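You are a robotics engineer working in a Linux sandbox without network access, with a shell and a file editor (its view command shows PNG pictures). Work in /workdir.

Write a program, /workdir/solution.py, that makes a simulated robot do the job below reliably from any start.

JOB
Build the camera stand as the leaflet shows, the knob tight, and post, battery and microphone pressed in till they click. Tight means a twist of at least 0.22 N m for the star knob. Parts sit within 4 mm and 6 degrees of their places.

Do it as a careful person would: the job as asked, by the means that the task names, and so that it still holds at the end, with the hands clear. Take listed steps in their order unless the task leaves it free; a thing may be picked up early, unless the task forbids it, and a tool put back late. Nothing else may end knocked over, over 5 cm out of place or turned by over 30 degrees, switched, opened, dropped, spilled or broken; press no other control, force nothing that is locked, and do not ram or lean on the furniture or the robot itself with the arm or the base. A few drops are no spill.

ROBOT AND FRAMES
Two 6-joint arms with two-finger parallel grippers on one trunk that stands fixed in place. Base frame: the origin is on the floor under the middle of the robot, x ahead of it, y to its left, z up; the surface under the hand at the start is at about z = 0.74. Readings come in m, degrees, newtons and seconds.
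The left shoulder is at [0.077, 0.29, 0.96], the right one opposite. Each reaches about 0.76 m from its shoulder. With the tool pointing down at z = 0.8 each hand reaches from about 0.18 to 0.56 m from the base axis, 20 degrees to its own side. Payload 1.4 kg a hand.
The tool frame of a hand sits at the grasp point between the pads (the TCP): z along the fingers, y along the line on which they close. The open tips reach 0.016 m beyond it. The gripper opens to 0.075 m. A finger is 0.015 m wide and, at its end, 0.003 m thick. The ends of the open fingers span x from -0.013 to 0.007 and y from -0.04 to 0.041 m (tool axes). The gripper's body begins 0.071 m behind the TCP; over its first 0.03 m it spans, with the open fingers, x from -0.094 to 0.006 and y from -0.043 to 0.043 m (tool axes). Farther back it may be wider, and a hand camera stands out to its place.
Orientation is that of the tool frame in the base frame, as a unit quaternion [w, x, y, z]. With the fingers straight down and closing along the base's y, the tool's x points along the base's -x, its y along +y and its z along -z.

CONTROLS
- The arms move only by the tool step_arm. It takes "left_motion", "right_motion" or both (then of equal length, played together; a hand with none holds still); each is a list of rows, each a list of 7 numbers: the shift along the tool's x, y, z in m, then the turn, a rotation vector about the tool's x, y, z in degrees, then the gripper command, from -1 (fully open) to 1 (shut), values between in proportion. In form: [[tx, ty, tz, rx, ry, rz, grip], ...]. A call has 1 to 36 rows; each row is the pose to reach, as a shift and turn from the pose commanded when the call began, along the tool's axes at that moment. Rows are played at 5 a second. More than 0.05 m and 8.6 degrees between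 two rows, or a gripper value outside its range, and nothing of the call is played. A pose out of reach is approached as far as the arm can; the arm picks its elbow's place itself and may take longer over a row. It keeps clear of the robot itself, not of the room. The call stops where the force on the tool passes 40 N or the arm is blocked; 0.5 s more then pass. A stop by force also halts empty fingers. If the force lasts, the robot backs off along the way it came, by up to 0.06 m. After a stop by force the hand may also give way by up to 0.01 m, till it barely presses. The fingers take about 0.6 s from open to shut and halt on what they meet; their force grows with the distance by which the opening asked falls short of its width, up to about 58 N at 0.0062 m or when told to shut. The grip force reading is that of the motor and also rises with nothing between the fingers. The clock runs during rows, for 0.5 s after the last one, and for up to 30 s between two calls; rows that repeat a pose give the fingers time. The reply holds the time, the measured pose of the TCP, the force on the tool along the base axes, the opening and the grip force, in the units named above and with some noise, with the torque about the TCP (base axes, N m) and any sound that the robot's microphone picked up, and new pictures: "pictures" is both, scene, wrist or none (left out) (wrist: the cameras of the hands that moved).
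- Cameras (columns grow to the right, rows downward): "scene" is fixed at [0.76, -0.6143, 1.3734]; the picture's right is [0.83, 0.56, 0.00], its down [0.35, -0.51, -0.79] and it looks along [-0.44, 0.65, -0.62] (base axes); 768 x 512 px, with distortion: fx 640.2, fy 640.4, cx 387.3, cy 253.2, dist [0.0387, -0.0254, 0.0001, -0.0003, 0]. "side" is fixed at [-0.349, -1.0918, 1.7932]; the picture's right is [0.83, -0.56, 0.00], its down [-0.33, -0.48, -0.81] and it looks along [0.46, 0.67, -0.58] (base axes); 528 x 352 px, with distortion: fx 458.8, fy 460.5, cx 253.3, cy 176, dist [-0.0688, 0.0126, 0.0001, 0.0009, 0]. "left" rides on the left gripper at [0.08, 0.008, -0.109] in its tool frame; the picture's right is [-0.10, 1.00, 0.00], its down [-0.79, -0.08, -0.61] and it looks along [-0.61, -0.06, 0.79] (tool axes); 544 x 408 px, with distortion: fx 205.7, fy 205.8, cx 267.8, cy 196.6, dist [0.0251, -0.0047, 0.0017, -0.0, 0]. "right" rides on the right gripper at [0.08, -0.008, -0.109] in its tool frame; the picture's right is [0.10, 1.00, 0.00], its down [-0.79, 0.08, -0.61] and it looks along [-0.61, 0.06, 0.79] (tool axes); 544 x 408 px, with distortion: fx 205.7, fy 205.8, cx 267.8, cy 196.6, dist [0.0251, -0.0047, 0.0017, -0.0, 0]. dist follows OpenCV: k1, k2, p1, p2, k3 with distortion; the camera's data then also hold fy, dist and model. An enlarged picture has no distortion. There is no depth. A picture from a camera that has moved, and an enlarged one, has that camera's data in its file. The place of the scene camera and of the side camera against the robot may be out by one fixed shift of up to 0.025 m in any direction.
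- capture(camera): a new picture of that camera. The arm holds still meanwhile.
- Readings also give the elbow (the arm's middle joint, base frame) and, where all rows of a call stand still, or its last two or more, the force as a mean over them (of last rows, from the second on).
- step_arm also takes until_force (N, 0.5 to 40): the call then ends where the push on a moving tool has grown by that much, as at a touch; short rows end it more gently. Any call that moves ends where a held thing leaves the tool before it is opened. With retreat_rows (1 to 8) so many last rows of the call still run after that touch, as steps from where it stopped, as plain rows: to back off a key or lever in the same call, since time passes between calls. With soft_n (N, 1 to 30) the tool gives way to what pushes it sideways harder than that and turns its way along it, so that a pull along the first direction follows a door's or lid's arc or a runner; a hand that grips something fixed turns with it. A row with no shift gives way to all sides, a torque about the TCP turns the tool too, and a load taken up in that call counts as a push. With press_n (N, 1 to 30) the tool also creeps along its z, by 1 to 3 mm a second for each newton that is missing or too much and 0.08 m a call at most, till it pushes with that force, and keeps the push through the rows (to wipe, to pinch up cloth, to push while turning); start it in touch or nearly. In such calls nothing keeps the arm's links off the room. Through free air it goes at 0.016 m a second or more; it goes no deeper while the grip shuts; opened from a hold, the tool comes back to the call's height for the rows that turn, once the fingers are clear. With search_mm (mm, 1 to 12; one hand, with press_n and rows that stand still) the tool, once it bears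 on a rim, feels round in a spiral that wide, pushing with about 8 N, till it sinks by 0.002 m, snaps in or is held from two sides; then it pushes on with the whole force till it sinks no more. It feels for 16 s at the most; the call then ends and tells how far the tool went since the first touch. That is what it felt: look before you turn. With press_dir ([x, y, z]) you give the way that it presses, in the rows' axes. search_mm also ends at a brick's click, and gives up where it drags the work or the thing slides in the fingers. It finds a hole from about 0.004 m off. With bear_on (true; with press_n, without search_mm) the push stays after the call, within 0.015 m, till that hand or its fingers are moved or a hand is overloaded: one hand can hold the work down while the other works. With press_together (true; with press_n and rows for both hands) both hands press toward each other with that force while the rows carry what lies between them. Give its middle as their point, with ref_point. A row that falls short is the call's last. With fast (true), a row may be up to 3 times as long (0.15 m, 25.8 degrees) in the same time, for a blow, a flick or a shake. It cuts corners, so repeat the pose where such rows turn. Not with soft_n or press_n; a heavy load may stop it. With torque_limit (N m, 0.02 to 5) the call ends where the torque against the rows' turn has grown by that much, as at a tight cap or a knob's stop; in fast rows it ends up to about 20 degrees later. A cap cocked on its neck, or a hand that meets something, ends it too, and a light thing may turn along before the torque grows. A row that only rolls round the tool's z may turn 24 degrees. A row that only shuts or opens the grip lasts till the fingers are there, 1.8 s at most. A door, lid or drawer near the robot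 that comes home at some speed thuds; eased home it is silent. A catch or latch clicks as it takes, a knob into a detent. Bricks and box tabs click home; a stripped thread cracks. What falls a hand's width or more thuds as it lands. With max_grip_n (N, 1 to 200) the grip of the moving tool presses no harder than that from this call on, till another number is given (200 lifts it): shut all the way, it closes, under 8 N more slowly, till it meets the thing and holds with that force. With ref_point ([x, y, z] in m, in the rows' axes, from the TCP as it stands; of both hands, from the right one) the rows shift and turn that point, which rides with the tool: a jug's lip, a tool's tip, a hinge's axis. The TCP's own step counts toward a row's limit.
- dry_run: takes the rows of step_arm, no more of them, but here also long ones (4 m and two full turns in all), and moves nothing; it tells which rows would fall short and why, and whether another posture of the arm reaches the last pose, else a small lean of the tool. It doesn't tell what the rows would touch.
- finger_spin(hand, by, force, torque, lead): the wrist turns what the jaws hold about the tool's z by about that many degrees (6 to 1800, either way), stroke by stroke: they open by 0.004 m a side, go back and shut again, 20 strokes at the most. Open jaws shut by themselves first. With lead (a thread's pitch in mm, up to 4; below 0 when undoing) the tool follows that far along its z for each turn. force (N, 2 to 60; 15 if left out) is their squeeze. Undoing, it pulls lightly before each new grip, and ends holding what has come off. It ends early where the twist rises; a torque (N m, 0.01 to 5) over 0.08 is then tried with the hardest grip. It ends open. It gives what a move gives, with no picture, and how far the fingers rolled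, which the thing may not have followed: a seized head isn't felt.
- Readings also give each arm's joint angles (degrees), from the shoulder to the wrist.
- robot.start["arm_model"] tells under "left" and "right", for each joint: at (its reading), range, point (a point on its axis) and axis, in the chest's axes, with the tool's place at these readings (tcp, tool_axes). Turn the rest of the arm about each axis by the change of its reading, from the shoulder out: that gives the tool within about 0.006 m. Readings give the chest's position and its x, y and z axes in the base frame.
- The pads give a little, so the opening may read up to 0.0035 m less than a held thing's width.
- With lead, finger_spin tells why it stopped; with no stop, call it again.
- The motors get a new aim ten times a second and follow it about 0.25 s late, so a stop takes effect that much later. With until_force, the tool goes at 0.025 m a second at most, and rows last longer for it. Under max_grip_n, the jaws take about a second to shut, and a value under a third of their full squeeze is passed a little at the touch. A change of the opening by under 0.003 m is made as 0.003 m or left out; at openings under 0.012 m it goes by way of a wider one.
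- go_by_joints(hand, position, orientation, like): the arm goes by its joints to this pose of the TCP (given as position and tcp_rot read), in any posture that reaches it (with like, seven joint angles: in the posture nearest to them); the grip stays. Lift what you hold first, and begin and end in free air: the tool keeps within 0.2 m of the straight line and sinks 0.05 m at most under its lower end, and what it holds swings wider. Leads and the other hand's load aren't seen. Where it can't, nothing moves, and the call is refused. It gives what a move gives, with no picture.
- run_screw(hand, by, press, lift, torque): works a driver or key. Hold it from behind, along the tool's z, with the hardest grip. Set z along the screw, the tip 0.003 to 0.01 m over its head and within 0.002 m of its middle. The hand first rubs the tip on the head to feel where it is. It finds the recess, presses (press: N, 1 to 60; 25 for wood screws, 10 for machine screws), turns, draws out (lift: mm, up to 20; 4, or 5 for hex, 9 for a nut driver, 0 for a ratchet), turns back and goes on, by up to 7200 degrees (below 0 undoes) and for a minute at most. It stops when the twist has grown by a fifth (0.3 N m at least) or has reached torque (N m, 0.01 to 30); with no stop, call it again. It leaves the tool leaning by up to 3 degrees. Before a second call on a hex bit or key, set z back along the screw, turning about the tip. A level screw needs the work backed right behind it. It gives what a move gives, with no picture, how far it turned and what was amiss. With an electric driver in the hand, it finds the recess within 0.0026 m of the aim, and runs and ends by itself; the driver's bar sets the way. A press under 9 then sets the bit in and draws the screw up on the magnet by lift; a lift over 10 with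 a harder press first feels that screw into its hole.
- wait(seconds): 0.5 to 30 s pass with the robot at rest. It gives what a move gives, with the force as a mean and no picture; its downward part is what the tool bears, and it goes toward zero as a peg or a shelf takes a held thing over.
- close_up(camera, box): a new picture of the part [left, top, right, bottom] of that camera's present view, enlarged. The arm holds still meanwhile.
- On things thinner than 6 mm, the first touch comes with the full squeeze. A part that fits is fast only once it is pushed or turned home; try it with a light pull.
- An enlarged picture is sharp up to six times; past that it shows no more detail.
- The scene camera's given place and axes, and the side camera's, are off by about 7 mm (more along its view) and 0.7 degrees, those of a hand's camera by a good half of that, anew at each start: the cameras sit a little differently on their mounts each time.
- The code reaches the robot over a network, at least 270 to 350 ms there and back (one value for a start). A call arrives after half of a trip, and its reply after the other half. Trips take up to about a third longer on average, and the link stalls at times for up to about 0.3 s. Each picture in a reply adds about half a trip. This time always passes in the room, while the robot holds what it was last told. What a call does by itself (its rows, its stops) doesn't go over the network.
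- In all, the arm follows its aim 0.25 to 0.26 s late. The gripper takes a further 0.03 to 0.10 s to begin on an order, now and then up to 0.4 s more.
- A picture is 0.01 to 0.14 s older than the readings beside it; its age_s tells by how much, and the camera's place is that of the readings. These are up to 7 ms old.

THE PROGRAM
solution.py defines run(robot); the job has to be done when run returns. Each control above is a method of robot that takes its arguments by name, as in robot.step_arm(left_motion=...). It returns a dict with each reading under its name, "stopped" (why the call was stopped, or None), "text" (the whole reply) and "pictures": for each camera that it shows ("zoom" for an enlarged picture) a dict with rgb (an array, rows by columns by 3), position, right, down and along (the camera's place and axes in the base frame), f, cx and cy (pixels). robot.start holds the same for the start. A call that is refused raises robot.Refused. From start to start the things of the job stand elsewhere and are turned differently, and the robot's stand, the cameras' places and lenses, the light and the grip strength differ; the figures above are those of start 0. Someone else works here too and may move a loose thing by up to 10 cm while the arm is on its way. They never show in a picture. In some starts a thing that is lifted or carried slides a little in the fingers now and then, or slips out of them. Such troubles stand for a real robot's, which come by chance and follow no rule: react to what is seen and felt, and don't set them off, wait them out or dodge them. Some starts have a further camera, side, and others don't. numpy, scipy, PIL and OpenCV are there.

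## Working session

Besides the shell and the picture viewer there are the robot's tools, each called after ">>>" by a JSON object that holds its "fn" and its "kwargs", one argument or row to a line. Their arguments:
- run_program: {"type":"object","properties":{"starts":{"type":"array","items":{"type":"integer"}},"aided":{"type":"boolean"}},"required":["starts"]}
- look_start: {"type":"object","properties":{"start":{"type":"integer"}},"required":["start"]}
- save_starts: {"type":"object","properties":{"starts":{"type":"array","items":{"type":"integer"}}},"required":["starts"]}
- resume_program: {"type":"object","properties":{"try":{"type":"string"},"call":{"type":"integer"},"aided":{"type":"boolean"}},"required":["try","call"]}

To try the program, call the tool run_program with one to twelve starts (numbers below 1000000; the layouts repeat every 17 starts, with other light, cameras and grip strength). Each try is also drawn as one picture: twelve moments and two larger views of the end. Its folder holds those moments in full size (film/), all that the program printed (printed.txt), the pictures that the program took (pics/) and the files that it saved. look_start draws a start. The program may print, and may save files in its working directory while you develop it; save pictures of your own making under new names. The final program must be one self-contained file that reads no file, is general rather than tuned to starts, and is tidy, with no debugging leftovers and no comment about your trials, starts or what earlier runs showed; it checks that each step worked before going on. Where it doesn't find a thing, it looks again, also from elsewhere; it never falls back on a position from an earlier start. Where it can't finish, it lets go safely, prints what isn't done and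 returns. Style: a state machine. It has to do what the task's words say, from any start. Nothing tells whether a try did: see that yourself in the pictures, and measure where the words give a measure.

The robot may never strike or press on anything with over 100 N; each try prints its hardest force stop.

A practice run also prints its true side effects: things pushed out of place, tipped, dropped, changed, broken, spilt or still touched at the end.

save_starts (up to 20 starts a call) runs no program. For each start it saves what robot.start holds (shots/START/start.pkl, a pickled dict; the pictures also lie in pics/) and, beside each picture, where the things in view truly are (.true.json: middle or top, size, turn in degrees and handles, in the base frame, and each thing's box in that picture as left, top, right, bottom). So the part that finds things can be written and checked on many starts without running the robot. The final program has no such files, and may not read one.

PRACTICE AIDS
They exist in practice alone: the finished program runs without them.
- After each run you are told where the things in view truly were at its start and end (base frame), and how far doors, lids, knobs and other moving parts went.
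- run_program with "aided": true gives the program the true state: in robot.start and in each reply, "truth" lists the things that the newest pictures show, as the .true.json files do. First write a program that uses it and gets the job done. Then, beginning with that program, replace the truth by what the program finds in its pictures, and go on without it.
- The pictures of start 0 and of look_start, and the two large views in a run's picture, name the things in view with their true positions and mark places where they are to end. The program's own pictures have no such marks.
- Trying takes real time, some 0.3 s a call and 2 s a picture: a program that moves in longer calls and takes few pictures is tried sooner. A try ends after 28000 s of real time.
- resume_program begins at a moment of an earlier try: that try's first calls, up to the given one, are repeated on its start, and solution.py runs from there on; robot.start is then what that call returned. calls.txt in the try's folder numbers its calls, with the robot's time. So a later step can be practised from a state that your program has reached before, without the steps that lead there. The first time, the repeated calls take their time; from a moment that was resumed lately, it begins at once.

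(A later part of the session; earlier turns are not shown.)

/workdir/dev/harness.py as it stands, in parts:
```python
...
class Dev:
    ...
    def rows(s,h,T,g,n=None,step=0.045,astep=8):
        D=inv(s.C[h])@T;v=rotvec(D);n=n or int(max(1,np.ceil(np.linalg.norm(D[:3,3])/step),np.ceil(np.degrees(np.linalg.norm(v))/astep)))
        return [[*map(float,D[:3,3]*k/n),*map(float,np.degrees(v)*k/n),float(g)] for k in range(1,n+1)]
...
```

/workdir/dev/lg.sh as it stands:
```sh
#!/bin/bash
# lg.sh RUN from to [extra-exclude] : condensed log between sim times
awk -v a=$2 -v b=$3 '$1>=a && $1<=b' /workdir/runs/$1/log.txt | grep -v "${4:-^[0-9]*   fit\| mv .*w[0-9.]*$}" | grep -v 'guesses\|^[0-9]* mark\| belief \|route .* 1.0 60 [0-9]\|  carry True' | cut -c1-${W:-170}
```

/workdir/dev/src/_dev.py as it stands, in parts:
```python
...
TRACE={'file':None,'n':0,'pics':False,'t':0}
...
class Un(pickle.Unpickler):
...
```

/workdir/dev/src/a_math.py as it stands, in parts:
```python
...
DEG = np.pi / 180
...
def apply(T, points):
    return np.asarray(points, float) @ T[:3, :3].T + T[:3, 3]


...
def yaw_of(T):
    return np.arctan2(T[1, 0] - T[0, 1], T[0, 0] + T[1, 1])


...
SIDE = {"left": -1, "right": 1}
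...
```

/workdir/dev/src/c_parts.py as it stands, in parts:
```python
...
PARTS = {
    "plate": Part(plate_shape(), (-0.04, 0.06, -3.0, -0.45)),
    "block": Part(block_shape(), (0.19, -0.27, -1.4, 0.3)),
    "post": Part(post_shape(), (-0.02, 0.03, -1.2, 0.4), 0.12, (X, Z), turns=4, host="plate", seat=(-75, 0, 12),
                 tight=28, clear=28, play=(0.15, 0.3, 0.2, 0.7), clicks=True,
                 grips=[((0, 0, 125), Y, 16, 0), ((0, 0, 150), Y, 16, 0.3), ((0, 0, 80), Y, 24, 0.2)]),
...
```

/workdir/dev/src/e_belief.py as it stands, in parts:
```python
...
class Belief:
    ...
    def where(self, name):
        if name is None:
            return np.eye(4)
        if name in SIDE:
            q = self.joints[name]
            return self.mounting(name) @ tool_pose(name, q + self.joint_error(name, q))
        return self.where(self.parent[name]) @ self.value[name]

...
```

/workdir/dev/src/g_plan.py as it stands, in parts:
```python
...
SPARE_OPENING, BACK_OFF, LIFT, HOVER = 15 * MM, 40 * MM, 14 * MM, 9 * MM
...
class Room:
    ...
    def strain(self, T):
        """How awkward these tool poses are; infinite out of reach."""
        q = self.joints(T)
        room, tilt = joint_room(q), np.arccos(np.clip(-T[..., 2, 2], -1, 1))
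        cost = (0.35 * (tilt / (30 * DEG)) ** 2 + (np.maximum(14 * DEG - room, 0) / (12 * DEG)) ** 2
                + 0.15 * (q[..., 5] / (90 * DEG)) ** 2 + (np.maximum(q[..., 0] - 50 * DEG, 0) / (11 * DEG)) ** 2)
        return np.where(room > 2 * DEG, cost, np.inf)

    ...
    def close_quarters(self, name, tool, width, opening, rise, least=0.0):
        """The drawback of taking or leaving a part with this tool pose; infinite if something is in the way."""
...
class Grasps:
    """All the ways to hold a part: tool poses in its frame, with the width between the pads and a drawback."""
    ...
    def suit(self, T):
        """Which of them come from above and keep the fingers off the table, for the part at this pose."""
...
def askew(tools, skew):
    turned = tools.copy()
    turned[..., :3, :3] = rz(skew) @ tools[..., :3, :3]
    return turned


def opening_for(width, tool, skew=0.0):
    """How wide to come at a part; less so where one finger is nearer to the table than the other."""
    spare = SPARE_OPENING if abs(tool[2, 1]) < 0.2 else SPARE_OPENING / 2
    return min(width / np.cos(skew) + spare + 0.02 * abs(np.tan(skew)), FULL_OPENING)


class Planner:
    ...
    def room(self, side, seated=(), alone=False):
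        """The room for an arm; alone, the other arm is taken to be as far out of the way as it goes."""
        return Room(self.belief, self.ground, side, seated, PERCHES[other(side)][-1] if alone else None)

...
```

View /workdir/view/v.png

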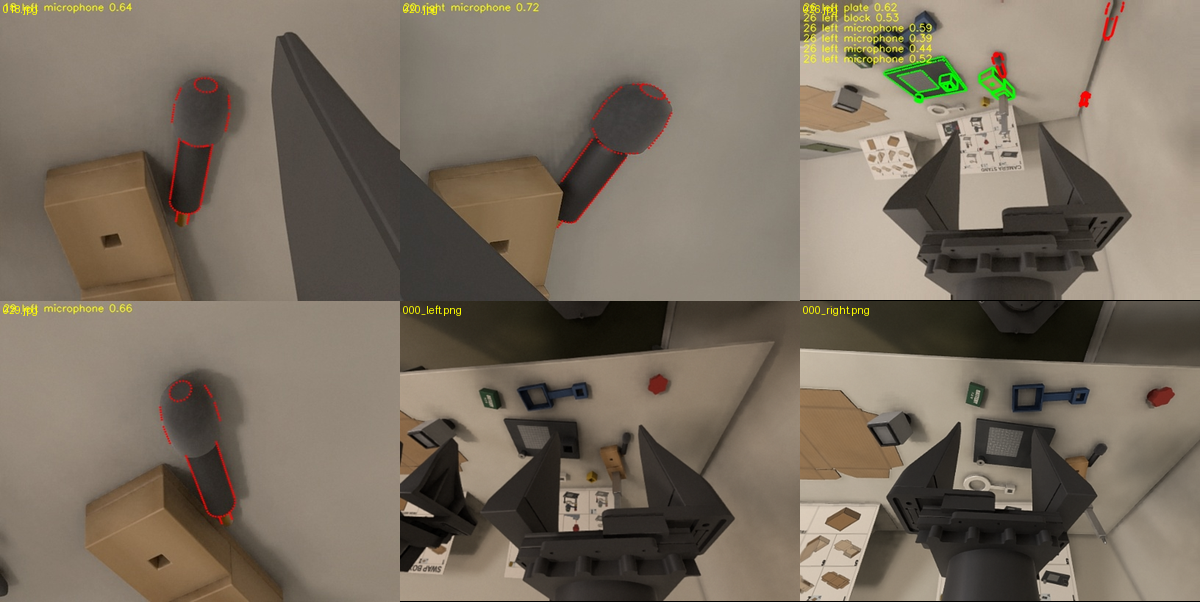

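```bash
cd /workdir; awk '$1==74' runs/014_start8/log.txt | cut -c1-150 | head -12; cat dev/src/d_view.py
```

```text
74     mv l 9 [477.5 224.2 910.4] lead [-0.19  0.4  -0.32  0.03  0.01 -0.21] felt [ 0.1 -0.7 -0.3 -3.5  0.5 -0.1] F [-2.4  0.  -0.7] w75.0
74   fit 64 left plate OK  s0.63 n735 seen0.89 sur0.6 tint0.87 c0.00 [ 0.6 -0.5 -1. ] [0.1 0.1 0. ] 
74   fit 64 left block OK  s0.58 n272 seen0.86 sur0.2 tint0.99 c0.00 [ 0.1 -0.2 -0.3] [-0.  0.  0.] 
74 guesses left microphone [(0.8, [570.0, 171.0]), (0.21, [553.0, 429.0]), (0.2, [473.0, 431.0]), (0.2, [719.0, 428.0])]
74   fit 64 left microphone OK  s0.54 n161 seen1.00 sur0.6 tint0.75 c1.00 [-1.9 -0.9 -0.2] [-0.   0.   2.4] judge
74   fit 65 left microphone BAD s0.66 n161 seen1.00 sur0.2 tint0.80 c0.00 [ 0.4 -0.1 -0. ] [-0.  -0.1  0.4] judge
74 guesses left microphone [(0.8, [570.0, 171.0]), (0.21, [553.0, 429.0]), (0.2, [473.0, 431.0]), (0.2, [719.0, 428.0])]
74   fit 64 left microphone BAD s0.36 n160 seen1.00 sur2.0 tint0.82 c0.00 [-1.   4.4 -4.4] [ 1.   3.3 10.6] judge
74   fit 66 left microphone BAD s0.66 n161 seen1.00 sur0.9 tint0.79 c0.00 [-0.2 -1.8 -2.3] [ 0.2 -1.2  3.1] judge
74 route right 1.0 60 1 


# ---------------------------------------------------------------- pictures

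def gradients_of(image, blur, valid=None):
    """The colour gradients of an image, and the strength that grain alone gives."""
    smooth = cv2.GaussianBlur(image, (0, 0), blur)
    gx, gy = (cv2.Sobel(smooth, cv2.CV_32F, *d, scale=0.125) for d in ((1, 0), (0, 1)))
    strength = np.sqrt((gx[::2, ::2] ** 2 + gy[::2, ::2] ** 2).sum(2))
    if valid is not None and valid[::2, ::2].any():
        strength = strength[valid[::2, ::2]]
    return gx, gy, max(float(np.percentile(strength, 35)), 0.025)


def edges_of(gx, gy, grain):
    """For eight directions, how much each pixel looks like an edge across that direction."""
    xx, yy, xy = (np.einsum("ijk,ijk->ij", a, b) for a, b in ((gx, gx), (gy, gy), (gx, gy)))
    energy = xx + yy + np.float32(1e-9)
    strength = energy / (energy + np.float32((3 * grain + 0.06) ** 2))
    maps = []
    for a in np.arange(8, dtype=np.float32) * np.float32(np.pi / 8):
        share = (xx * np.cos(a) ** 2 + yy * np.sin(a) ** 2 + xy * np.sin(2 * a)) / energy
        maps.append(cv2.GaussianBlur(strength * (np.square(share * share) - np.float32(0.2)), (0, 0), 0.7))
    return np.array(maps)


def direction_bins(normals):
    return np.round(np.arctan2(normals[:, 1], normals[:, 0]) / (np.pi / 8)).astype(int) % 8


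class View:
    """One picture without distortion, with its colour gradients at several scales."""

    def __init__(self, picture):
        rgb = np.asarray(picture["rgb"], np.uint8)
        self.f = float(picture["f"])
        self.centre = np.array([picture["cx"], picture["cy"]], float)
        if "dist" in picture and np.any(picture["dist"]):
            lens = np.array([[self.f, 0, self.centre[0]], [0, picture.get("fy", self.f), self.centre[1]], [0, 0, 1]])
            ideal = np.array([[self.f, 0, self.centre[0]], [0, self.f, self.centre[1]], [0, 0, 1]])
            maps = cv2.initUndistortRectifyMap(lens, np.array(picture["dist"], float), None, ideal,
                                               rgb.shape[1::-1], cv2.CV_32FC1)
            rgb = cv2.remap(rgb, *maps, cv2.INTER_CUBIC, borderMode=cv2.BORDER_REPLICATE)
        self.rgb, self.size = rgb, np.array(rgb.shape[1::-1])
        u, _, v = np.linalg.svd(np.array([picture["right"], picture["down"], picture["along"]], float).T)
        self.stated_pose = pose(u @ v, picture["position"])
        self.images = [np.sqrt(rgb.astype(np.float32) + 4)]
        self.gradients, self.edge_maps, self.tint_maps = {}, {}, {}
        self.colours = np.log(cv2.GaussianBlur(rgb.astype(np.float32), (0, 0), 1.0) + 8)
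        self.white = None

    def project(self, points):
        return self.centre + self.f * points[..., :2] / np.maximum(points[..., 2:], 1e-3)

    def ray(self, pixel):
        return np.r_[(np.asarray(pixel, float) - self.centre) / self.f, 1.0]

    def inside(self, pixels, border=3):
        return ((pixels > border) & (pixels < self.size - 1 - border)).all(-1)

    def at(self, image, pixels):
        u, v = np.clip(np.round(pixels).astype(int), 0, self.size - 1).T
        return image[v, u]

    def tint_map(self, tint):
        """How well each pixel's colour, taken against the table's, agrees with a tint."""
        if tint not in self.tint_maps:
            red, green, blue = np.moveaxis(self.colours - self.white, 2, 0)
            bright = (red + green + blue) / 3
            off = np.hypot(red - green - tint[0], blue - green - tint[1]) / (0.1 + 0.4 * np.hypot(*tint[:2]))
            within = np.clip(np.minimum(bright - tint[2], tint[3] - bright) / 0.2 + 0.5, 0, 1)
            self.tint_maps[tint] = (within / (1 + off ** 6)).astype(np.float32)
        return self.tint_maps[tint]

    def image(self, level):
        """The picture at half the size per level."""
        while len(self.images) <= level:
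            self.images.append(cv2.pyrDown(self.images[-1]))
        return self.images[level]

    def gradient(self, level):
        if level not in self.gradients:
            self.gradients[level] = gradients_of(self.image(level), 0.9 if level == 0 else 0.5)
        return self.gradients[level]

    def edge_map(self, level):
        if level not in self.edge_maps:
            self.edge_maps[level] = edges_of(*self.gradient(level))
        return self.edge_maps[level]

    def edges_near(self, pixels, normals, level, reach):
        """For each pixel the likeliest edge along its normal: its offset in pixels and how clear it is."""
        gx, gy, grain = self.gradient(level)
        steps = np.arange(-reach - 1, reach + 1.1, 0.5)
        tangents = normals[:, ::-1] * [-1, 1]
        line = pixels[:, None] / 2 ** level + steps[:, None] * normals[:, None]
        sx = sy = 0
        for slide in (-1.5, 0, 1.5):
            at = (line + slide * tangents[:, None]).astype(np.float32)
            sx = sx + cv2.remap(gx, at, None, cv2.INTER_LINEAR) / 3
            sy = sy + cv2.remap(gy, at, None, cv2.INTER_LINEAR) / 3
        across = np.linalg.norm(sx * normals[:, None, :1] + sy * normals[:, None, 1:], axis=2)
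        straight = across ** 2 / ((sx * sx + sy * sy).sum(2) + 1e-9)
        before, here, after = across[:, :-2], across[:, 1:-1], across[:, 2:]
        merit = ((here >= before) & (here > after)) * np.sqrt(here) * straight[:, 1:-1] ** 2
        merit = merit * np.exp(-0.5 * (steps[1:-1] / (0.6 * reach)) ** 2)
        rows, best = np.arange(len(pixels)), merit.argmax(1)
        a, b, c = before[rows, best], here[rows, best], after[rows, best]
        offset = steps[1:-1][best] + 0.25 * (a - c) / np.minimum(a - 2 * b + c, -1e-9)
        clear = (merit[rows, best] > 0) * b * b / (b * b + (2 * grain + 0.03) ** 2) * straight[rows, best + 1] ** 2
        return np.clip(offset, -reach - 1, reach + 1) * 2 ** level, clear


class Match:
    """Fits a shape's edges to a picture. Poses are those of the shape in the camera's frame."""

    def __init__(self, view, shape, blockers=(), tint=None):
        self.view, self.shape, self.blockers, self.tint, self.padded = view, shape, blockers, tint, {}

    def unblocked(self, points):
        """Which of the points, given in the camera's frame, are in the picture with no other thing before them."""
        seen = self.view.inside(self.view.project(points)) & (points[:, 2] > 0.02)
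        for shape, back, margin in self.blockers:
            if seen.any():
                seen[seen] = ~shape.hides(back[:3, 3], apply(back, points[seen]), margin)
        return seen

    def tint_share(self, T):
        """How much of the shape's picture has the thing's colour."""
        points = apply(T, self.shape.inner)
        pixels = self.view.project(points[self.unblocked(points)])
        return float(self.view.at(self.view.tint_map(self.tint), pixels).mean()) if len(pixels) > 3 else 1.0

    def shows_accent(self, T, spots, tint):
        points = apply(T, spots)
        pixels = self.view.project(points[self.unblocked(points)])
        near = cv2.dilate(self.view.tint_map(tint), np.ones((3, 3)))
        return len(pixels) > 1 and self.view.at(near, pixels).mean() > 0.4

    def samples(self, T, most=500):
        """The edge points in sight, their pixels and normals, and which are outlines."""
        points, along, is_outline, seen = self.shape.contour(inv(T)[:3, 3])
        self.possible = max(int(seen.sum()), 1)
        placed = apply(T, points)
        pixels = self.view.project(placed)
        seen[seen] = self.unblocked(placed[seen])
        self.in_sight = int(seen.sum())
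        keep = np.flatnonzero(seen)
        if len(keep) > most:
            keep = keep[np.linspace(0, len(keep) - 1, most).astype(int)]
        ahead = self.view.project(placed[keep] + 1e-4 * along[keep] @ T[:3, :3].T)
        normals = unit(ahead - pixels[keep])[:, ::-1] * [1, -1]
        return points[keep], pixels[keep], normals, is_outline[keep]

    def slopes(self, T, points, normals):
        """Pixels along each normal per unit of the shape's twist."""
        placed = apply(T, points)
        depth = placed[:, 2:]
        g = self.view.f / depth * np.c_[normals, -(normals * placed[:, :2] / depth).sum(1)] @ T[:3, :3]
        return np.c_[g, np.cross(points, g)]

    def level_for(self, T, pixel_size):
        """The coarsest level at which a pixel covers no more than pixel_size on the shape."""
        per_metre = self.view.f / max(apply(T, self.shape.middle)[2], 0.05)
        return int(np.clip(np.floor(np.log2(pixel_size * per_metre)), 0, 4))

    def slide(self, T, level, reach):
        """The best shift of the shape across the picture, within reach pixels: its merit and the pose."""
        points, pixels, normals, is_outline = self.samples(T, 160)
        if len(points) < 12:
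            return -1.0, T
        r = int(np.ceil(reach / 2 ** level))
        if (level, r) not in self.padded:
            tinted = self.tint and np.pad(self.view.tint_map(self.tint)[::2 ** level, ::2 ** level], r + 1)
            self.padded = {(level, r): (np.pad(self.view.edge_map(level), ((0, 0), (r + 1,) * 2, (r + 1,) * 2)), tinted)}
        padded, tinted = self.padded[level, r]
        cells = np.round(pixels / 2 ** level).astype(int) + 1
        total = np.zeros((2 * r + 1, 2 * r + 1), np.float32)
        for (u, v), b, twice in zip(cells, direction_bins(normals), is_outline):
            total += padded[b, v:v + 2 * r + 1, u:u + 2 * r + 1] * np.float32(1 + twice)
        grid = np.arange(-r, r + 1) / max(r, 1)
        total = total / (len(points) + is_outline.sum() + 10) - 0.04 * (grid[:, None] ** 2 + grid ** 2)
        if self.tint:
            inner = self.view.project(apply(T, self.shape.inner[::len(self.shape.inner) // 24 + 1]))
            cells = np.round(inner[self.view.inside(inner, 2 ** level)] / 2 ** level).astype(int) + 1
            for u, v in cells:
                total += 0.25 / len(cells) * tinted[v:v + 2 * r + 1, u:u + 2 * r + 1]
        v, u = np.unravel_index(total.argmax(), total.shape)
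        middle = apply(T, points.mean(0))
        seen_at = self.view.project(middle) + np.array([u - r, v - r]) * 2 ** level
        return float(total[v, u]), shift(*(self.view.ray(seen_at) * middle[2] - middle)) @ T

    def refine(self, T, expected, covariance, coarsest, finest):
        """Draws the pose T onto the edges, held toward the expected pose by its covariance.

        A seventh unknown lets the outline swell or shrink a little, as blur and bevels make it do.
        """
        stiffness = np.linalg.inv(covariance)
        information = pull = None
        for level in [*range(coarsest, finest - 1, -1), finest]:
            for reach in (3, 2):
                points, pixels, normals, is_outline = self.samples(T)
                if len(points) < 12:
                    return None
                offset, clear = self.view.edges_near(pixels, normals, level, reach)
                per_mm = self.view.f * MM / apply(T, points)[:, 2]
                swelling = is_outline * np.hypot(0.25 * 2 ** level, 0.07 * per_mm)
                J = np.c_[self.slopes(T, points, normals), swelling]
                scatter = np.hypot(0.45 * 2 ** level, per_mm * np.where(is_outline, 0.08, 0.22))
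                weight = clear / scatter ** 2 * min(0.4, 16 / max(clear.sum(), 1))
                drift, step = untwist(inv(expected) @ T), np.zeros(7)
                for width in (4, 3, 2, 2):
                    w = weight / (1 + ((offset - J @ step) / (width * scatter)) ** 2) ** 2
                    H, g = J.T @ (w[:, None] * J), J.T @ (w * offset)
                    coupling = H[6, :6] / (H[6, 6] + 1)
                    information, pull = H[:6, :6] - np.outer(H[6, :6], coupling), g[:6] - coupling * g[6]
                    step[:6] = np.linalg.solve(information + stiffness, pull - stiffness @ drift)
                    step[6] = g[6] / (H[6, 6] + 1) - coupling @ step[:6]
                T = T @ twist(step[:6])
        hits = clear * np.exp(-0.5 * ((offset - J @ step) / (1.5 * scatter)) ** 2)
        share = 1.0 + is_outline
        drift = untwist(inv(expected) @ T)
        return Fit(T, information, pull - information @ step[:6], float((hits * share).sum() / share.sum()),
                   self.in_sight / self.possible, float(np.sqrt(drift @ stiffness @ drift)), self.in_sight)

    def locate(self, expected, covariance, turns=(0.0,)):
        """The best fit within what the covariance allows, also trying these turns about the shape's z."""
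        middle = self.shape.middle
        placed = apply(expected, middle)
        if placed[2] < 0.03:
            return None
        across = np.vstack([self.slopes(expected, middle[None], n[None]) for n in np.eye(2)])
        doubt = across @ covariance @ across.T
        reach = min(3 * np.sqrt(np.linalg.eigvalsh(doubt)[-1]), 0.3 * self.view.size[0])
        level = self.level_for(expected, np.clip(self.shape.radius / 14, 1.4 * MM, 2.6 * MM))
        finest = self.level_for(expected, 0.3 * MM)
        rest = covariance - covariance @ across.T @ np.linalg.solve(doubt, across @ covariance)
        starts = [expected @ pose(rz(a)) for a in turns]
        pixel = 2 ** level * placed[2] / self.view.f
        starts = [T @ twist(d) for T in starts for d in self.variations(expected, rest, pixel, 45 // len(turns))]
        if len(starts) > 1 or reach > 1.5 * 2 ** level:
            ranked = sorted((self.slide(T, level, reach) for T in starts), key=lambda r: -r[0])
            starts = []
            for merit, T in ranked:
                if merit > 0.7 * ranked[0][0] and len(starts) < 3 and all(
                        np.abs(self.view.project(apply(T, self.shape.corners))
                               - self.view.project(apply(S, self.shape.corners))).max() > 3 * 2 ** level
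                        for S in starts):
                    starts.append(T)
        fits = []
        for T in starts:
            turn = min(turns, key=lambda a: abs(wrap(a - yaw_of(inv(expected) @ T))))
            fits.append(self.refine(T, expected @ pose(rz(turn)), covariance, level, finest))
        return max((f for f in fits if f), key=lambda f: f.score - 0.003 * f.surprise ** 2, default=None)

    def variations(self, T, covariance, pixel, most):
        """Twists that cover the covariance in steps which deform the shape's picture by some three pixels."""
        corners = self.shape.corners[::3]
        J = np.vstack([self.slopes(T, corners, np.tile(n, (len(corners), 1))) for n in np.eye(2)])
        J *= apply(T, self.shape.middle)[2] / self.view.f / pixel / np.sqrt(len(corners))
        values, vectors = np.linalg.eigh(covariance)
        root = vectors * np.sqrt(np.maximum(values, 0))
        _, effects, ways = np.linalg.svd(J @ root, full_matrices=False)
        grid = np.zeros((1, 6))
        for k, effect in enumerate(effects[:4]):
            count = int(min(2.5 * effect / 2.5 + 0.3, 5))
            steps = np.arange(-count, count + 1) * max(2.5 / max(effect, 1e-9), 0.5)
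            grid = (grid[:, None] + steps[:, None] * ways[k]).reshape(-1, 6)
        return grid[np.argsort((grid ** 2).sum(1))[:max(most, 1)]] @ root.T


class Fit:
    """A fitted pose, with the information and the remaining pull of the edges on its twist."""

    def __init__(self, T, information, pull, score, share_seen, surprise, count):
        self.pose, self.information, self.pull = T, information, pull
        self.score, self.share_seen, self.surprise, self.count = score, share_seen, surprise, count

    def covariance(self):
        return np.linalg.inv(self.information + np.linalg.inv(spread(200, 200, 200, 100, 100, 100)))


class Overhead:
    """A picture laid flat on level planes over the table, where a resting part looks the same everywhere."""

    CELL, RIM = 3 * MM, 48
    GRID = np.stack(np.meshgrid(np.arange(0.12, 0.84, CELL), np.arange(-0.5, 0.54, CELL), [TABLE]), -1)[:, :, 0]

    def __init__(self, view, eye, blockers):
        self.view, self.eye, self.layers = view, eye, {}
        coarse = apply(inv(eye), self.GRID[::3, ::3] + 0.012 * Z)
        seen = Match(view, None, [(*b[:2], b[2] + 4 * MM) for b in blockers]).unblocked(coarse.reshape(-1, 3)).reshape(coarse.shape[:2])
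        self.open = np.kron(seen, np.ones((3, 3), np.float32))[:self.GRID.shape[0], :self.GRID.shape[1]]
        depth = np.median(coarse[seen][:, 2]) if seen.any() else 1.0
        self.level = int(np.clip(np.round(np.log2(0.8 * self.CELL * view.f / depth)), 0, 4))

    def layer(self, height, tint=None):
        """The edge maps on the plane at this height, or the map of a tint."""
        key = round(height / (4 * MM)), tint
        if key not in self.layers:
            pixels = self.view.project(apply(inv(self.eye), self.GRID + key[0] * 4 * MM * Z))
            valid = self.view.inside(pixels)
            pixels = pixels.clip(-9, 9999).astype(np.float32)
            if tint:
                maps = cv2.remap(self.view.tint_map(tint), pixels, None, cv2.INTER_LINEAR)[None]
            else:
                flat = cv2.remap(self.view.image(self.level), pixels / 2 ** self.level, None, cv2.INTER_LINEAR,
                                 borderMode=cv2.BORDER_REPLICATE)
                maps = edges_of(*gradients_of(flat, 0.5, valid))
            self.layers[key] = np.pad(maps * (valid * self.open), ((0, 0), (self.RIM,) * 2, (self.RIM,) * 2))
        return self.layers[key]

    def merits(self, part, rest):
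        """For each cell, how well the part in this resting pose fits there at its best yaw, and that yaw."""
        shape, (rows, columns) = part.shape, self.open.shape
        points, along, _, seen = shape.contour(apply(inv(rest), 2 * Z))
        points, along = apply(rest, points[seen]), along[seen] @ rest[:3, :3].T
        upper = np.flatnonzero(points[:, 2] > 4 * MM)
        upper = upper[np.linspace(0, len(upper) - 1, min(len(upper), 56)).astype(int)]
        points, normals = points[upper], np.cross(along[upper], Z)
        inner = apply(rest, shape.inner[np.linspace(0, len(shape.inner) - 1, 17).astype(int)])
        tinted, in_sight = self.layer(np.median(inner[:, 2]), part.tint)[0], np.pad(self.open, self.RIM)
        around = np.vstack([points + 11 * MM * normals, points - 11 * MM * normals]) * [1, 1, 0]
        around = around[~shape.hides(apply(inv(rest), 2 * Z), apply(inv(rest), around), 8 * MM)]
        around = around[np.linspace(0, len(around) - 1, 20).astype(int)]
        bare = self.layer(np.median(inner[:, 2]), TABLE_TINT)[0] * (1 - part.stands_out * tinted) + 0.6 * (1 - in_sight)
        if part.accent:
            spots = apply(rest, part.accent[0])
            accent = cv2.dilate(self.layer(spots[0, 2], part.accent[1])[0], np.ones((3, 3)))

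        def gather(maps, places):
            total = np.zeros((rows, columns), np.float32)
            for image, (u, v) in zip(maps, np.round(places[:, :2] / self.CELL).astype(int) + self.RIM):
                total += image[v:v + rows, u:u + columns]
            return total / len(places)

        period = 2 * np.pi / (len(part.turns) if abs(rest[2, 2]) > 0.9 else 1)
        best, yaws = np.full((rows, columns), -1, np.float32), np.zeros((rows, columns))
        for yaw in np.linspace(0, period, int(period * max(shape.radius / (7 * MM), 5)), endpoint=False):
            R = rz(yaw).T
            edges = gather([self.layer(z)[b] for z, b in zip(points[:, 2], direction_bins(normals @ R))], points @ R)
            share = np.maximum(gather([in_sight] * len(inner), inner @ R), 0.7)
            merit = (edges + 0.08) * (0.25 + gather([tinted] * len(inner), inner @ R) / share) / share
            merit *= np.minimum(gather([bare] * len(around), around @ R) + 0.15, 1) ** 2
            if part.accent:
                merit *= 0.3 + gather([accent] * len(spots), spots @ R)
            yaws[merit > best] = yaw
            best = np.maximum(best, merit)
        return best, yaws
```

```bash
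cd /workdir/dev; cat pk.py; ls ../runs/014_start8/st | sort -n | tr '\n' ' '; ls ../runs/014_start8/pics | head -24 | tr '\n' ' '
```

```text
from base import *
class R: pass
cands={'old':((0.29,.25,1.03),15,30),'a':((0.25,.30,1.08),20,30),'b':((0.22,.36,1.05),25,25),'c':((0.26,.22,1.15),15,35),'d':((0.24,.30,1.00),20,15),'e':((0.22,.40,0.98),30,20),'f':((0.2,.28,1.10),20,20),'g':((0.30,.28,1.20),20,45)}
area=np.array([(x,y,z) for x in np.arange(.24,.68,.04) for y in np.arange(-.32,.36,.04) for z in (.76,)]+[(x,y,z) for x in np.arange(.37,.5,.04) for y in np.arange(-.24,.16,.04) for z in (.86,.93)])
res={k:[] for k in cands}
for s in range(0,51):
    st,tr=shot(s);rb=R();rb.start=st
    if s<17: print(s,np.round(st['pictures']['scene']['position'],2),'side' in st['pictures'],end='; ')
    b=Belief()
    for h in SIDE: b.add_arm(h,joints_for(h,PARKED[h]))
    S=Sight(rb,b,{h:.075 for h in SIDE})
    for k,(p,hd,t) in cands.items():
        for h,sg in SIDE.items(): b.joints[h]=joints_for(h,downward((p[0],-p[1]*sg,p[2]),hd*DEG*sg,t*DEG))
        P=apply(inv(b.where('scene')),area);v=S.lenses['scene'];ins=v.inside(v.project(P))
        res[k].append((Match(v,None,S.blockers('scene')).unblocked(P)).sum()/ins.sum())
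print()
for k,(p,hd,t) in cands.items(): q=joints_for('right',downward((p[0],-p[1],p[2]),hd*DEG,t*DEG));print(k,np.degrees(q).round(),round(np.degrees(joint_room(q))),np.percentile(res[k],[0,10,50]))
print(np.percentile(np.max(list(res.values()),0),[0,10,50]))
130.pkl 149.pkl 153.pkl 165.pkl 175.pkl 187.pkl 191.pkl 195.pkl 201.pkl 225.pkl 247.pkl 264.pkl 268.pkl 274.pkl 292.pkl 294.pkl 300.pkl 318.pkl 336.pkl 354.pkl 372.pkl 374.pkl 380.pkl 398.pkl 416.pkl 438.pkl 456.pkl 458.pkl 464.pkl 480.pkl 496.pkl 498.pkl 500.pkl 502.pkl 504.pkl 506.pkl 508.pkl 510.pkl 512.pkl 514.pkl 516.pkl 000_left.json 000_left.png 000_right.json 000_right.png 000_scene.json 000_scene.png 000_side.json 000_side.png 001_zoom.json 001_zoom.png 002_zoom.json 002_zoom.png 004_zoom.json 004_zoom.png 005_zoom.json 005_zoom.png 006_zoom.json 006_zoom.png 007_zoom.json 007_zoom.png 008_zoom.json 008_zoom.png 010_zoom.json 010_zoom.png 
```

```bash
cd /workdir/dev; cat >> base.py <<'E'
def load(run,call):
    class Rb: pass
    TRACE['robot']=Rb()
    return Un(open(f'/workdir/runs/{run}/st/{call}.pkl','rb')).load()[0]
E
cat > s1.py <<'E'
from base import *
from collections import Counter as C
run,call,name=sys.argv[1:4];b=load(run,call);P=b.planner;bl=b.belief
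if name not in bl: bl.lost.discard(name)
G=Grasps(PARTS[name]);here=bl.where(name);ok=np.flatnonzero(G.suit(here));TRACE['why']=1
print(name,apply(here,PARTS[name].shape.centre),yaw_of(here)/DEG,len(ok))
for side in SIDE:
  rm=P.room(side,(),True);rows=[]
  for k in ok:
    for sk in np.radians([0,-20,20,-35,35]):
        T=askew(here@G.poses[k],sk);st=rm.strain(T)
        if np.isfinite(st):
            c=rm.close_quarters(name,T,G.widths[k],opening_for(G.widths[k],T,sk),LIFT);w=min(rm.why,key=rm.why.get)
            rows.append((round(np.degrees(np.arccos(-T[2,2]))),round(sk/DEG),round(float(st),1),'ok %.1f'%c if np.isfinite(c) else w+' %.0f'%(rm.why[w]*1e3),k))
  print(side,len(rows),C((r[0],r[1],r[3].split()[0]) for r in rows).most_common(40))
E
python3 s1.py 014_start8 498 spacer
```

```text
spacer [0.66 0.06 0.75] 36.93477258417472 810
left 226 [((75, -20, 'table'), 20), ((75, -35, 'table'), 10), ((75, 0, 'table'), 10), ((75, 20, 'table'), 10), ((75, 35, 'table'), 10), ((53, -35, 'plate'), 9), ((68, -35, 'table'), 9), ((67, 0, 'table'), 9), ((67, 20, 'table'), 9), ((67, 35, 'table'), 9), ((60, 0, 'table'), 9), ((52, 0, 'block'), 9), ((52, 20, 'block'), 9), ((52, 35, 'block'), 9), ((45, 20, 'block'), 9), ((45, 35, 'block'), 9), ((53, -20, 'plate'), 8), ((60, -20, 'post'), 8), ((67, -20, 'table'), 8), ((60, 20, 'block'), 8), ((68, -20, 'table'), 7), ((45, -35, 'plate'), 6), ((60, -35, 'table'), 6), ((60, 35, 'block'), 5), ((60, 35, 'table'), 4), ((60, -35, 'plate'), 3), ((68, -20, 'post'), 2), ((60, -20, 'plate'), 1), ((60, 20, 'table'), 1)]
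right 149 [((75, 0, 'table'), 10), ((75, -20, 'table'), 10), ((75, 20, 'table'), 10), ((75, -35, 'table'), 10), ((75, 35, 'table'), 10), ((53, 0, 'plate'), 9), ((53, -20, 'plate'), 9), ((60, -20, 'post'), 9), ((60, -35, 'post'), 9), ((68, 0, 'table'), 9), ((68, 20, 'table'), 9), ((68, -35, 'table'), 9), ((68, 35, 'table'), 9), ((60, 20, 'table'), 7), ((68, -20, 'table'), 7), ((60, 0, 'plate'), 6), ((60, 0, 'table'), 3), ((60, 20, 'plate'), 2), ((68, -20, 'post'), 2)]
```

```bash
cd /workdir; W=170 dev/lg.sh 014_start0 850 1143 | sed 's/sigma.*//' | head -70; awk '$1>=870 && $1<=1125' runs/014_start0/log.txt | grep 'fit.*microphone OK' | cut -c1-130 | tail -32
```

```text
850 seated battery [0.05 0.41 2.22] [ 0.45  0.53 -0.04]
850 == next_step battery call 448
850 == look_ahead microphone call 448
850 == choose microphone call 448
850 plan microphone 0 False ('right', 5.27, np.float64(0.016), [8.0, -0.0, 48.0], 'skew', 20, 'tilt', 41, None)
850 == approach microphone call 448
868 pick miss [-4.9   0.21  4.01] [ 0.41 -0.28 -0.25]
873 !! MISHAP the microphone is not where it was
873 == recover microphone call 461
878 == next_step microphone call 463
878 == search microphone call 463
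888 == next_step microphone call 474
888 == look_ahead microphone call 474
888 == choose microphone call 474
888   carry False k=0 [257. 178. 773.] table 14 trunk 15 [ 473. -163.  829.] plate 9 lamp 10
888 no route for microphone right 5.28
888 plan microphone 0 False ('left', 5.71, np.float64(0.016), [8.0, -0.0, 54.0], 'skew', 0, 'tilt', 4, [0.39, 0.22])
898 == approach microphone call 475
910 pick miss [0.1  2.03 0.53] [-0.28  0.12 -0.14]
915 pick miss [-0.81 -0.54 -1.85] [ 0.17 -0.2  -0.36]
920 pick miss [-0.97  0.65  1.02] [0.05 0.   0.01]
920 == grasp microphone call 490
922 grasped 0.0147 0.016
924 == carry microphone call 492
924 plan microphone 0 False ('left', 5.51, np.float64(0.016), [7.0, -0.0, 53.0], 'skew', 0, 'tilt', 4, [0.39, 0.22])
929 == set_down microphone call 496
940 == next_step microphone call 505
940 == look_ahead microphone call 505
940 == choose microphone call 505
940   carry False k=0 [374. 179. 773.] table 14 plate 19 [ 473. -163.  829.] plate 9 lamp 10
940 no route for microphone right 2.37
940   carry False k=0 [374. 179. 773.] table 14 plate 19 [ 473. -163.  829.] plate 9 lamp 10
940 no route for microphone right 3.87
940   carry False k=0 [365. 146. 774.] table 14 arm 27 [ 471. -163.  863.] lamp 5 plate 9
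940 no route for microphone right 4.19
940   carry False k=0 [374. 179. 773.] table 14 plate 19 [ 473. -163.  829.] plate 9 lamp 10
940 no route for microphone right 5.37
940   carry False k=0 [365. 146. 774.] table 14 arm 27 [ 471. -163.  863.] lamp 5 plate 9
940 no route for microphone right 5.69
940 plan microphone 0 False ('left', 5.7, np.float64(0.016), [8.0, 0.0, 53.0], 'skew', 0, 'tilt', 3, [0.25, 0.15])
940 == approach microphone call 505
963 pick miss [-1.07 -0.51 -0.01] [-0.08 -0.12  0.34]
963 == grasp microphone call 515
965 grasped 0.0208 0.016
966 !! MISHAP the fingers did not close on the microphone as planned
966 == recover microphone call 517
970 == next_step microphone call 519
970 == look_ahead microphone call 519
970 == choose microphone call 519
970   carry False k=0 [374. 179. 772.] table 14 plate 19 [ 473. -163.  829.] plate 9 lamp 10
970 no route for microphone right 2.4
970   carry False k=0 [374. 179. 772.] table 14 plate 19 [ 473. -163.  829.] plate 9 lamp 10
970 no route for microphone right 3.9
970   carry False k=0 [365. 146. 774.] table 14 arm 27 [ 471. -163.  863.] lamp 5 plate 9
970 no route for microphone right 4.19
970   carry False k=0 [374. 179. 772.] table 14 plate 19 [ 473. -163.  829.] plate 9 lamp 10
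970 no route for microphone right 5.4
970   carry False k=0 [365. 146. 774.] table 14 arm 27 [ 471. -163.  863.] lamp 5 plate 9
970 no route for microphone right 5.69
970 plan microphone 0 False ('left', 5.77, np.float64(0.016), [8.0, -0.0, 54.0], 'skew', 0, 'tilt', 4, [0.39, 0.22])
970 == approach microphone call 519
994 pick miss [ 0.   -0.17 -0.58] [-0.07  0.01  0.05]
994 == grasp microphone call 529
996 grasped 0.0147 0.016
998 == carry microphone call 531
998 plan microphone 0 False ('left', 5.42, np.float64(0.016), [8.0, -0.0, 54.0], 'skew', 0, 'tilt', 4, [0.39, 0.22])
1001 == set_down microphone call 535
1012 == next_step microphone call 544
1012 == look_ahead microphone call 544
1012 == choose microphone call 544
1012   fit 230 left microphone OK  s0.76 n167 seen1.00 sur0.5 tint0.75 c1.00 [0.4 0.5 0.2] [ 0.3 -0.1 -0.1] 
1012   fit 231 scene microphone OK  s0.69 n152 seen0.99 sur1.4 tint0.80 c1.00 [-0.2 -0.8 -0.5] [-0.3  0.1 -0.1] 
1027   fit 233 left microphone OK  s0.76 n167 seen1.00 sur1.2 tint0.75 c1.00 [-0.1 -0.3  0.2] [ 0.  0. -0.] 
1027   fit 234 scene microphone OK  s0.69 n152 seen0.99 sur0.3 tint0.79 c1.00 [-0.  0. -0.] [-0. -0. -0.] 
1031   fit 235 left microphone OK  s0.74 n163 seen1.00 sur0.4 tint0.78 c1.00 [-0.2 -0.1 -0. ] [-0.   0.   0.1] 
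1034   fit 236 left microphone OK  s0.67 n160 seen1.00 sur0.9 tint0.80 c1.00 [-0.4 -0.3 -0.1] [-0.   0.1  0. ] 
1038   fit 237 left microphone OK  s0.67 n89 seen0.56 sur0.4 tint0.81 c1.00 [0.1 0.8 0.3] [0.1 0.1 0.2] 
1038   fit 238 scene microphone OK  s0.66 n93 seen0.61 sur0.8 tint0.77 c1.00 [-0.4 -0.1 -0.3] [-0.2  0.1 -0.1] 
1042   fit 240 left microphone OK  s0.66 n89 seen0.56 sur0.3 tint0.80 c1.00 [-0.   0.   0.1] [ 0.  0. -0.] 
1042   fit 241 scene microphone OK  s0.67 n104 seen0.68 sur0.4 tint0.77 c1.00 [-0.  0.  0.] [-0. -0. -0.] 
1053   fit 242 left microphone OK  s0.77 n167 seen1.00 sur0.5 tint0.75 c1.00 [ 0.2 -0.2  0.1] [ 0.3 -0.1 -0.2] 
1053   fit 243 scene microphone OK  s0.68 n147 seen0.96 sur1.0 tint0.79 c1.00 [ 0.2 -0.5 -0.3] [-0.3  0.1 -0.1] 
1064   fit 245 left microphone OK  s0.75 n167 seen1.00 sur1.3 tint0.75 c1.00 [ 0.1 -0.3  0.1] [-0. -0.  0.] 
1064   fit 246 scene microphone OK  s0.67 n147 seen0.96 sur0.4 tint0.79 c0.00 [ 0.   0.1 -0. ] [-0. -0. -0.] 
1068   fit 247 left microphone OK  s0.77 n163 seen1.00 sur0.5 tint0.78 c1.00 [-0.3 -0.2 -0.1] [-0.  0.  0.] 
1071   fit 248 left microphone OK  s0.69 n160 seen1.00 sur0.3 tint0.80 c1.00 [-0.2  0.1 -0.2] [0. 0. 0.] 
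1075   fit 249 left microphone OK  s0.66 n89 seen0.56 sur0.2 tint0.81 c1.00 [-0.   0.3 -0.1] [ 0.4 -0.   0.1] 
1075   fit 250 scene microphone OK  s0.67 n99 seen0.65 sur0.4 tint0.76 c1.00 [ 0.  -0.1  0. ] [-0.2  0.1 -0. ] 
1079   fit 252 left microphone OK  s0.66 n89 seen0.56 sur0.3 tint0.81 c1.00 [-0.  -0.   0.1] [ 0. -0.  0.] 
1079   fit 253 scene microphone OK  s0.67 n101 seen0.66 sur1.1 tint0.75 c1.00 [-0.   0.1  0.2] [-0.  0. -0.] 
1089   fit 254 left microphone OK  s0.77 n167 seen1.00 sur0.4 tint0.75 c1.00 [ 0.4 -0.4  0.1] [ 0.3 -0.1 -0.3] 
1089   fit 255 scene microphone OK  s0.70 n150 seen0.98 sur0.7 tint0.79 c1.00 [ 0.1 -0.3 -0.2] [-0.2  0.1 -0. ] 
1099   fit 257 left microphone OK  s0.77 n167 seen1.00 sur0.6 tint0.75 c1.00 [-0.   0.1 -0.1] [ 0. -0.  0.] 
1099   fit 258 scene microphone OK  s0.68 n150 seen0.98 sur0.2 tint0.79 c1.00 [-0.  0. -0.] [-0.  0. -0.] 
1103   fit 259 left microphone OK  s0.77 n163 seen1.00 sur0.5 tint0.78 c1.00 [ 0.  -0.2 -0. ] [-0.  0.  0.] 
1106   fit 260 left microphone OK  s0.68 n160 seen1.00 sur0.5 tint0.80 c1.00 [-0.3  0.2 -0.2] [0.  0.1 0. ] 
1110   fit 261 left microphone OK  s0.66 n87 seen0.54 sur0.4 tint0.79 c1.00 [ 0.1  0.4 -0.2] [ 0.5 -0.1 -0.5] 
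1110   fit 262 scene microphone OK  s0.69 n105 seen0.69 sur0.9 tint0.76 c1.00 [-0.1 -0.2 -0. ] [-0.5  0.1 -0.1] 
1114   fit 264 left microphone OK  s0.65 n87 seen0.54 sur0.4 tint0.80 c1.00 [-0.  -0.   0.1] [-0. -0.  0.] 
1114   fit 265 scene microphone OK  s0.66 n99 seen0.65 sur1.3 tint0.77 c1.00 [-0.1  0.1  0.3] [-0.  0. -0.] 
1125   fit 266 left microphone OK  s0.76 n167 seen1.00 sur0.4 tint0.75 c1.00 [ 0.4 -0.3  0.2] [ 0.3 -0.1  0.2] 
1125   fit 267 scene microphone OK  s0.69 n153 seen1.00 sur0.5 tint0.79 c1.00 [ 0.1 -0.2 -0.2] [-0.2  0.1 -0. ] 
```

```bash
cd /workdir; W=170 dev/lg.sh 014_start0 851 888 'xxx' | sed 's/felt.*\] F/F/' | head -40; W=190 dev/lg.sh 014_start1 30 200 '^[0-9]*   fit' | grep -v '== ' | sed 's/felt.*\] F/F/' | grep -B1 'pick miss\|MISHAP\|plan' | grep -v '^--' | head -70
```

```text
856     mv r 2 [ 389.1 -121.9 1033.4] lead [ 0.64  1.17 -3.07  2.9   1.33  0.32] F [-1.  -1.1 -1.8] w39.9
861     mv r 19 [243.7 137.3 809.6] lead [ 0.24  0.17 -0.13  1.89 -0.15  0.04] F [0.4 0.8 1. ] w39.9
861   fit 186 right block OK  s0.77 n143 seen1.00 sur0.6 tint1.00 c0.00 [-0.9 -0.  -1.4] [-0.1  0.1  0.1] 
861   fit 187 right microphone OK  s0.76 n120 seen1.00 sur1.2 tint0.87 c0.00 [-0.9  0.7 -0.3] [-0.  0. -0.] 
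865     mv r 8 [255.  167.3 778.7] lead [-0.01  0.06  0.02  1.68 -0.3   0.38] F [-0.7 -1.6  1.2] w39.9
865   fit 188 right microphone OK  s0.73 n111 seen1.00 sur0.8 tint0.97 c0.00 [ 0.4 -0.4 -0.4] [-0.1  0.  -0.1] 
868     mv r 9 [260.2 180.8 758.4] lead [-0.09 -0.06  0.07  1.4  -0.32  0.22] F [-0.6 -2.1  0.9] w39.9
868   fit 189 right microphone OK  s0.73 n96 seen1.00 sur0.8 tint0.99 c0.00 [ 0.  -0.6 -0.3] [-0.1  0.1  0.1] 
868 pick miss [-4.9   0.21  4.01] [ 0.41 -0.28 -0.25]
870     mv r 5 [253.4 167.4 777.6] lead [-0.07 -0.92  0.56  1.49 -0.13  0.31] F [ 0.1  0.7 -0.3] w39.9
873     mv r 9 [259.4 179.  761.2] lead [ 0.   -0.02  0.1   1.1   0.24  0.25] F [-1.1 -2.1  0.8] w39.9
873   fit 190 right microphone BAD s0.27 n101 seen0.98 sur2.6 tint0.95 c0.00 [ 0.  -3.5 -2.8] [-0.6  0.2 -0.1] 
873 !! MISHAP the microphone is not where it was
873 == recover microphone call 461
878     mv r 6 [244.6 141.3 806.9] lead [-0.02 -0.75 -0.07  2.42  0.06  0.14] F [ 0.4  2.8 -1.2] w39.9
878 == next_step microphone call 463
878 == search microphone call 463
878   fit 191 scene plate OK  s0.62 n623 seen0.76 sur1.0 tint0.96 c0.00 [-0.2  0.   0.1] [-0.  0. -0.] 
878   fit 191 scene block OK  s0.62 n314 seen1.00 sur1.3 tint1.00 c0.00 [-0.1  0.3  0.2] [-0. -0.  0.] 
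878   fit 191 scene microphone BAD s0.32 n176 seen1.00 sur1.1 tint0.23 c1.00 [-4.2 -2.8 -0. ] [ 0.  -0.   3.6] judge
878   fit 191 scene microphone BAD s0.34 n171 seen1.00 sur0.3 tint0.15 c1.00 [ 0.3  0.3 -0. ] [-0.   0.  -1.6] judge
878   fit 191 scene microphone BAD s0.26 n141 seen0.80 sur1.7 tint0.66 c0.00 [2.7 9.1 0.1] [ 0.   0.  -5.4] judge
878   fit 191 scene microphone BAD s0.50 n135 seen1.00 sur0.8 tint0.30 c0.00 [1.5 1.2 0. ] [ 0.  -0.  -4.7] judge
878   fit 192 scene microphone BAD s0.31 n97 seen0.55 sur2.3 tint0.04 c0.00 [-9.1  7.9  0.1] [ 0. -0. -3.] judge
878   fit 193 scene microphone BAD s0.17 n168 seen1.00 sur0.5 tint0.06 c1.00 [ 1.2 -1.4 -0. ] [-0.   0.   1.8] judge
878   fit 191 scene microphone BAD s0.32 n176 seen1.00 sur0.8 tint0.23 c1.00 [-3.4 -0.3 -1.5] [ 1.4 -1.5  1.7] judge
878   fit 191 scene microphone BAD s0.37 n163 seen0.97 sur0.5 tint0.15 c1.00 [-0.   0.9 -0.5] [-1.6  1.4  0.9] judge
878   fit 191 scene microphone BAD s0.29 n137 seen0.77 sur1.6 tint0.56 c0.00 [7.1 2.2 4.7] [ 0.2  3.7 -3.1] judge
878   fit 191 scene microphone BAD s0.48 n134 seen1.00 sur1.1 tint0.32 c0.00 [ 2.4 -0.1 -1.8] [-1.8  0.3 -6. ] judge
878   fit 194 scene microphone BAD s0.26 n177 seen1.00 sur2.0 tint0.01 c1.00 [-6.2  0.1  7. ] [-0.2  0.  -4.5] judge
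878   fit 195 scene microphone BAD s0.26 n174 seen1.00 sur2.8 tint0.01 c1.00 [-4.   0.7  9.6] [-2.7  2.3 -7.8] judge
888     mv r 17 [ 285.3 -251.8 1022. ] lead [ 1.07  0.77 -2.46  2.57  1.51  0.58] F [ 0.3  1.  -0.3] w39.9
888   fit 196 scene plate OK  s0.62 n623 seen0.76 sur0.7 tint0.95 c0.00 [-0.1  0.   0. ] [-0.  0.  0.] 
888   fit 196 scene block OK  s0.65 n314 seen1.00 sur0.9 tint1.00 c0.00 [0.  0.2 0.1] [-0. -0.  0.] 
888   fit 197 right plate OK  s0.61 n662 seen0.82 sur0.1 tint0.90 c0.00 [0.  0.2 0.1] [0. 0. 0.] 
888   fit 197 right block OK  s0.65 n203 seen0.65 sur0.5 tint0.98 c0.00 [-0.6  0.2 -0. ] [-0.  -0.   0.1] 
888   fit 198 left plate OK  s0.49 n680 seen0.83 sur0.4 tint0.83 c0.00 [-0.3  0.  -0.5] [0.  0.1 0. ] 
888   fit 198 left block OK  s0.54 n318 seen1.00 sur0.8 tint0.93 c0.00 [-0.4  0.8  0.2] [0.  0.  0.1] 
888   fit 199 side plate OK  s0.51 n664 seen0.82 sur0.3 tint0.98 c0.00 [ 0.3  0.5 -0.4] [ 0.  0. -0.] 
888   fit 199 side block OK  s0.62 n83 seen0.26 sur0.4 tint1.00 c0.00 [ 0.1 -0.1 -0.3] [-0.  0. -0.] 
43     mv l 9 [568.4 353.8 873.8] lead [ 0.33  0.31  0.21 -0.38  0.43  0.24] F [0.2 0.3 0.9] w31.0
43 pick miss [ 0.31  3.63 -0.18] [-0.23 -0.13 -0.95]
48     mv l 9 [573.1 349.6 877.6] lead [ 0.    0.17  0.37 -0.33 -0.03  0.16] F [1.7 0.2 0.4] w31.0
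48 pick miss [-4.15 -0.83 -1.33] [-0.05 -0.68  0.34]
53     mv l 9 [566.5 349.2 873. ] lead [-0.12  0.27 -0.19 -0.71 -0.06  0.02] F [-3.4 -0.3 -0.4] w31.0
53 pick miss [ 3.82 -0.86  0.58] [0.02 0.7  0.09]
53 !! MISHAP the hand does not get to the post
58     mv l 8 [533.4 346.1 959.2] lead [-0.2  -0.32 -0.46  0.43 -0.04 -0.15] F [ 4.7 -0.4  0.4] w31.0
58 plan post 0 False ('left', 1.22, np.float64(0.016), [-0.0, -4.0, 126.0], 'skew', 0, 'tilt', 37, None)
69     mv l 9 [569.2 351.4 873.6] lead [-0.13  0.5  -0.5  -0.26 -0.16 -0.11] F [-1.8 -0.3  0.4] w31.0
69 pick miss [ 0.84  0.26 -0.14] [-0.1  -0.05 -0.05]
74   shifted post post
74 plan post 0 False ('left', 0.89, np.float64(0.016), [0.0, -4.0, 122.0], 'skew', 0, 'tilt', 36, None)
109 seated post [-0.28  0.12  0.57] [ 0.01  0.01 -0.08]
109 plan lamp 0 False ('left', 4.92, np.float64(0.03), [-2.0, 0.0, 19.0], 'skew', 0, 'tilt', 23, [0.42, 0.28])
126     mv l 10 [581.4  87.2 761.3] lead [ 0.13  0.62 -0.39  0.06 -0.04  0.11] F [-3.9  0.6  0.6] w44.5
126 pick miss [ 2.76 -3.26 -1.87] [0.85 0.3  0.22]
131     mv l 8 [578.2  91.4 761. ] lead [ 0.19  0.83 -0.39 -0.59 -0.01  0.4 ] F [-3.   0.7  0.8] w44.5
131 pick miss [-2.12 -0.26 -3.17] [-0.08  0.04 -0.16]
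136     mv l 8 [579.2  91.4 756.7] lead [ 0.26  0.55 -0.45 -0.27  0.11  0.3 ] F [-4.7  1.   1. ] w44.5
136 pick miss [-3.55 -0.96  0.74] [ 0.02  0.12 -0.44]
136 !! MISHAP the hand does not get to the lamp
140     mv l 5 [574.3 110.1 799. ] lead [ 0.01 -0.51 -1.02  0.54 -0.04  0.11] F [-7.6  0.  -0.2] w44.5
140 plan lamp 0 False ('left', 5.65, np.float64(0.03), [4.0, 0.0, 18.0], 'skew', 0, 'tilt', 38, [0.55, 0.16])
153   shifted lamp lamp
153 pick miss [ -0.57   0.09 -11.84] [ 0.49  0.35 -0.08]
158   shifted lamp lamp
158 pick miss [ -1.88   4.17 -11.52] [-0.57  0.08  0.4 ]
163   shifted lamp lamp
163 pick miss [ -1.26   2.63 -12.03] [-0.31  0.52  0.92]
163 !! MISHAP the hand does not get to the lamp
167     mv l 5 [585.  110.2 786.8] lead [-0.14 -0.87  0.75 -0.07  0.01 -0.26] F [ 4.7  0.2 -1.5] w44.5
167 plan lamp 0 False ('left', 6.47, np.float64(0.03), [7.0, 0.0, 20.0], 'skew', 0, 'tilt', 45, [0.55, 0.12])
185     mv l 8 [590.   84.4 756. ] lead [ 0.23  0.97  0.66 -1.16 -0.16  0.07] F [0.4 0.6 1.3] w44.5
185 pick miss [2.04 0.94 3.06] [-0.23  0.33  0.36]
191     mv l 8 [590.5  90.9 755.4] lead [ 0.62  0.27  1.37 -1.65  0.15  0.17] F [-6.5  2.5  2.5] w44.5
191 pick miss [ 6.78  2.57 -0.41] [-0.13 -0.07 -0.37]
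197   shifted lamp lamp
197 pick miss [ 4.05 -0.64  2.48] [-0.41 -0.02 -0.82]
197 !! MISHAP the hand does not get to the lamp
```

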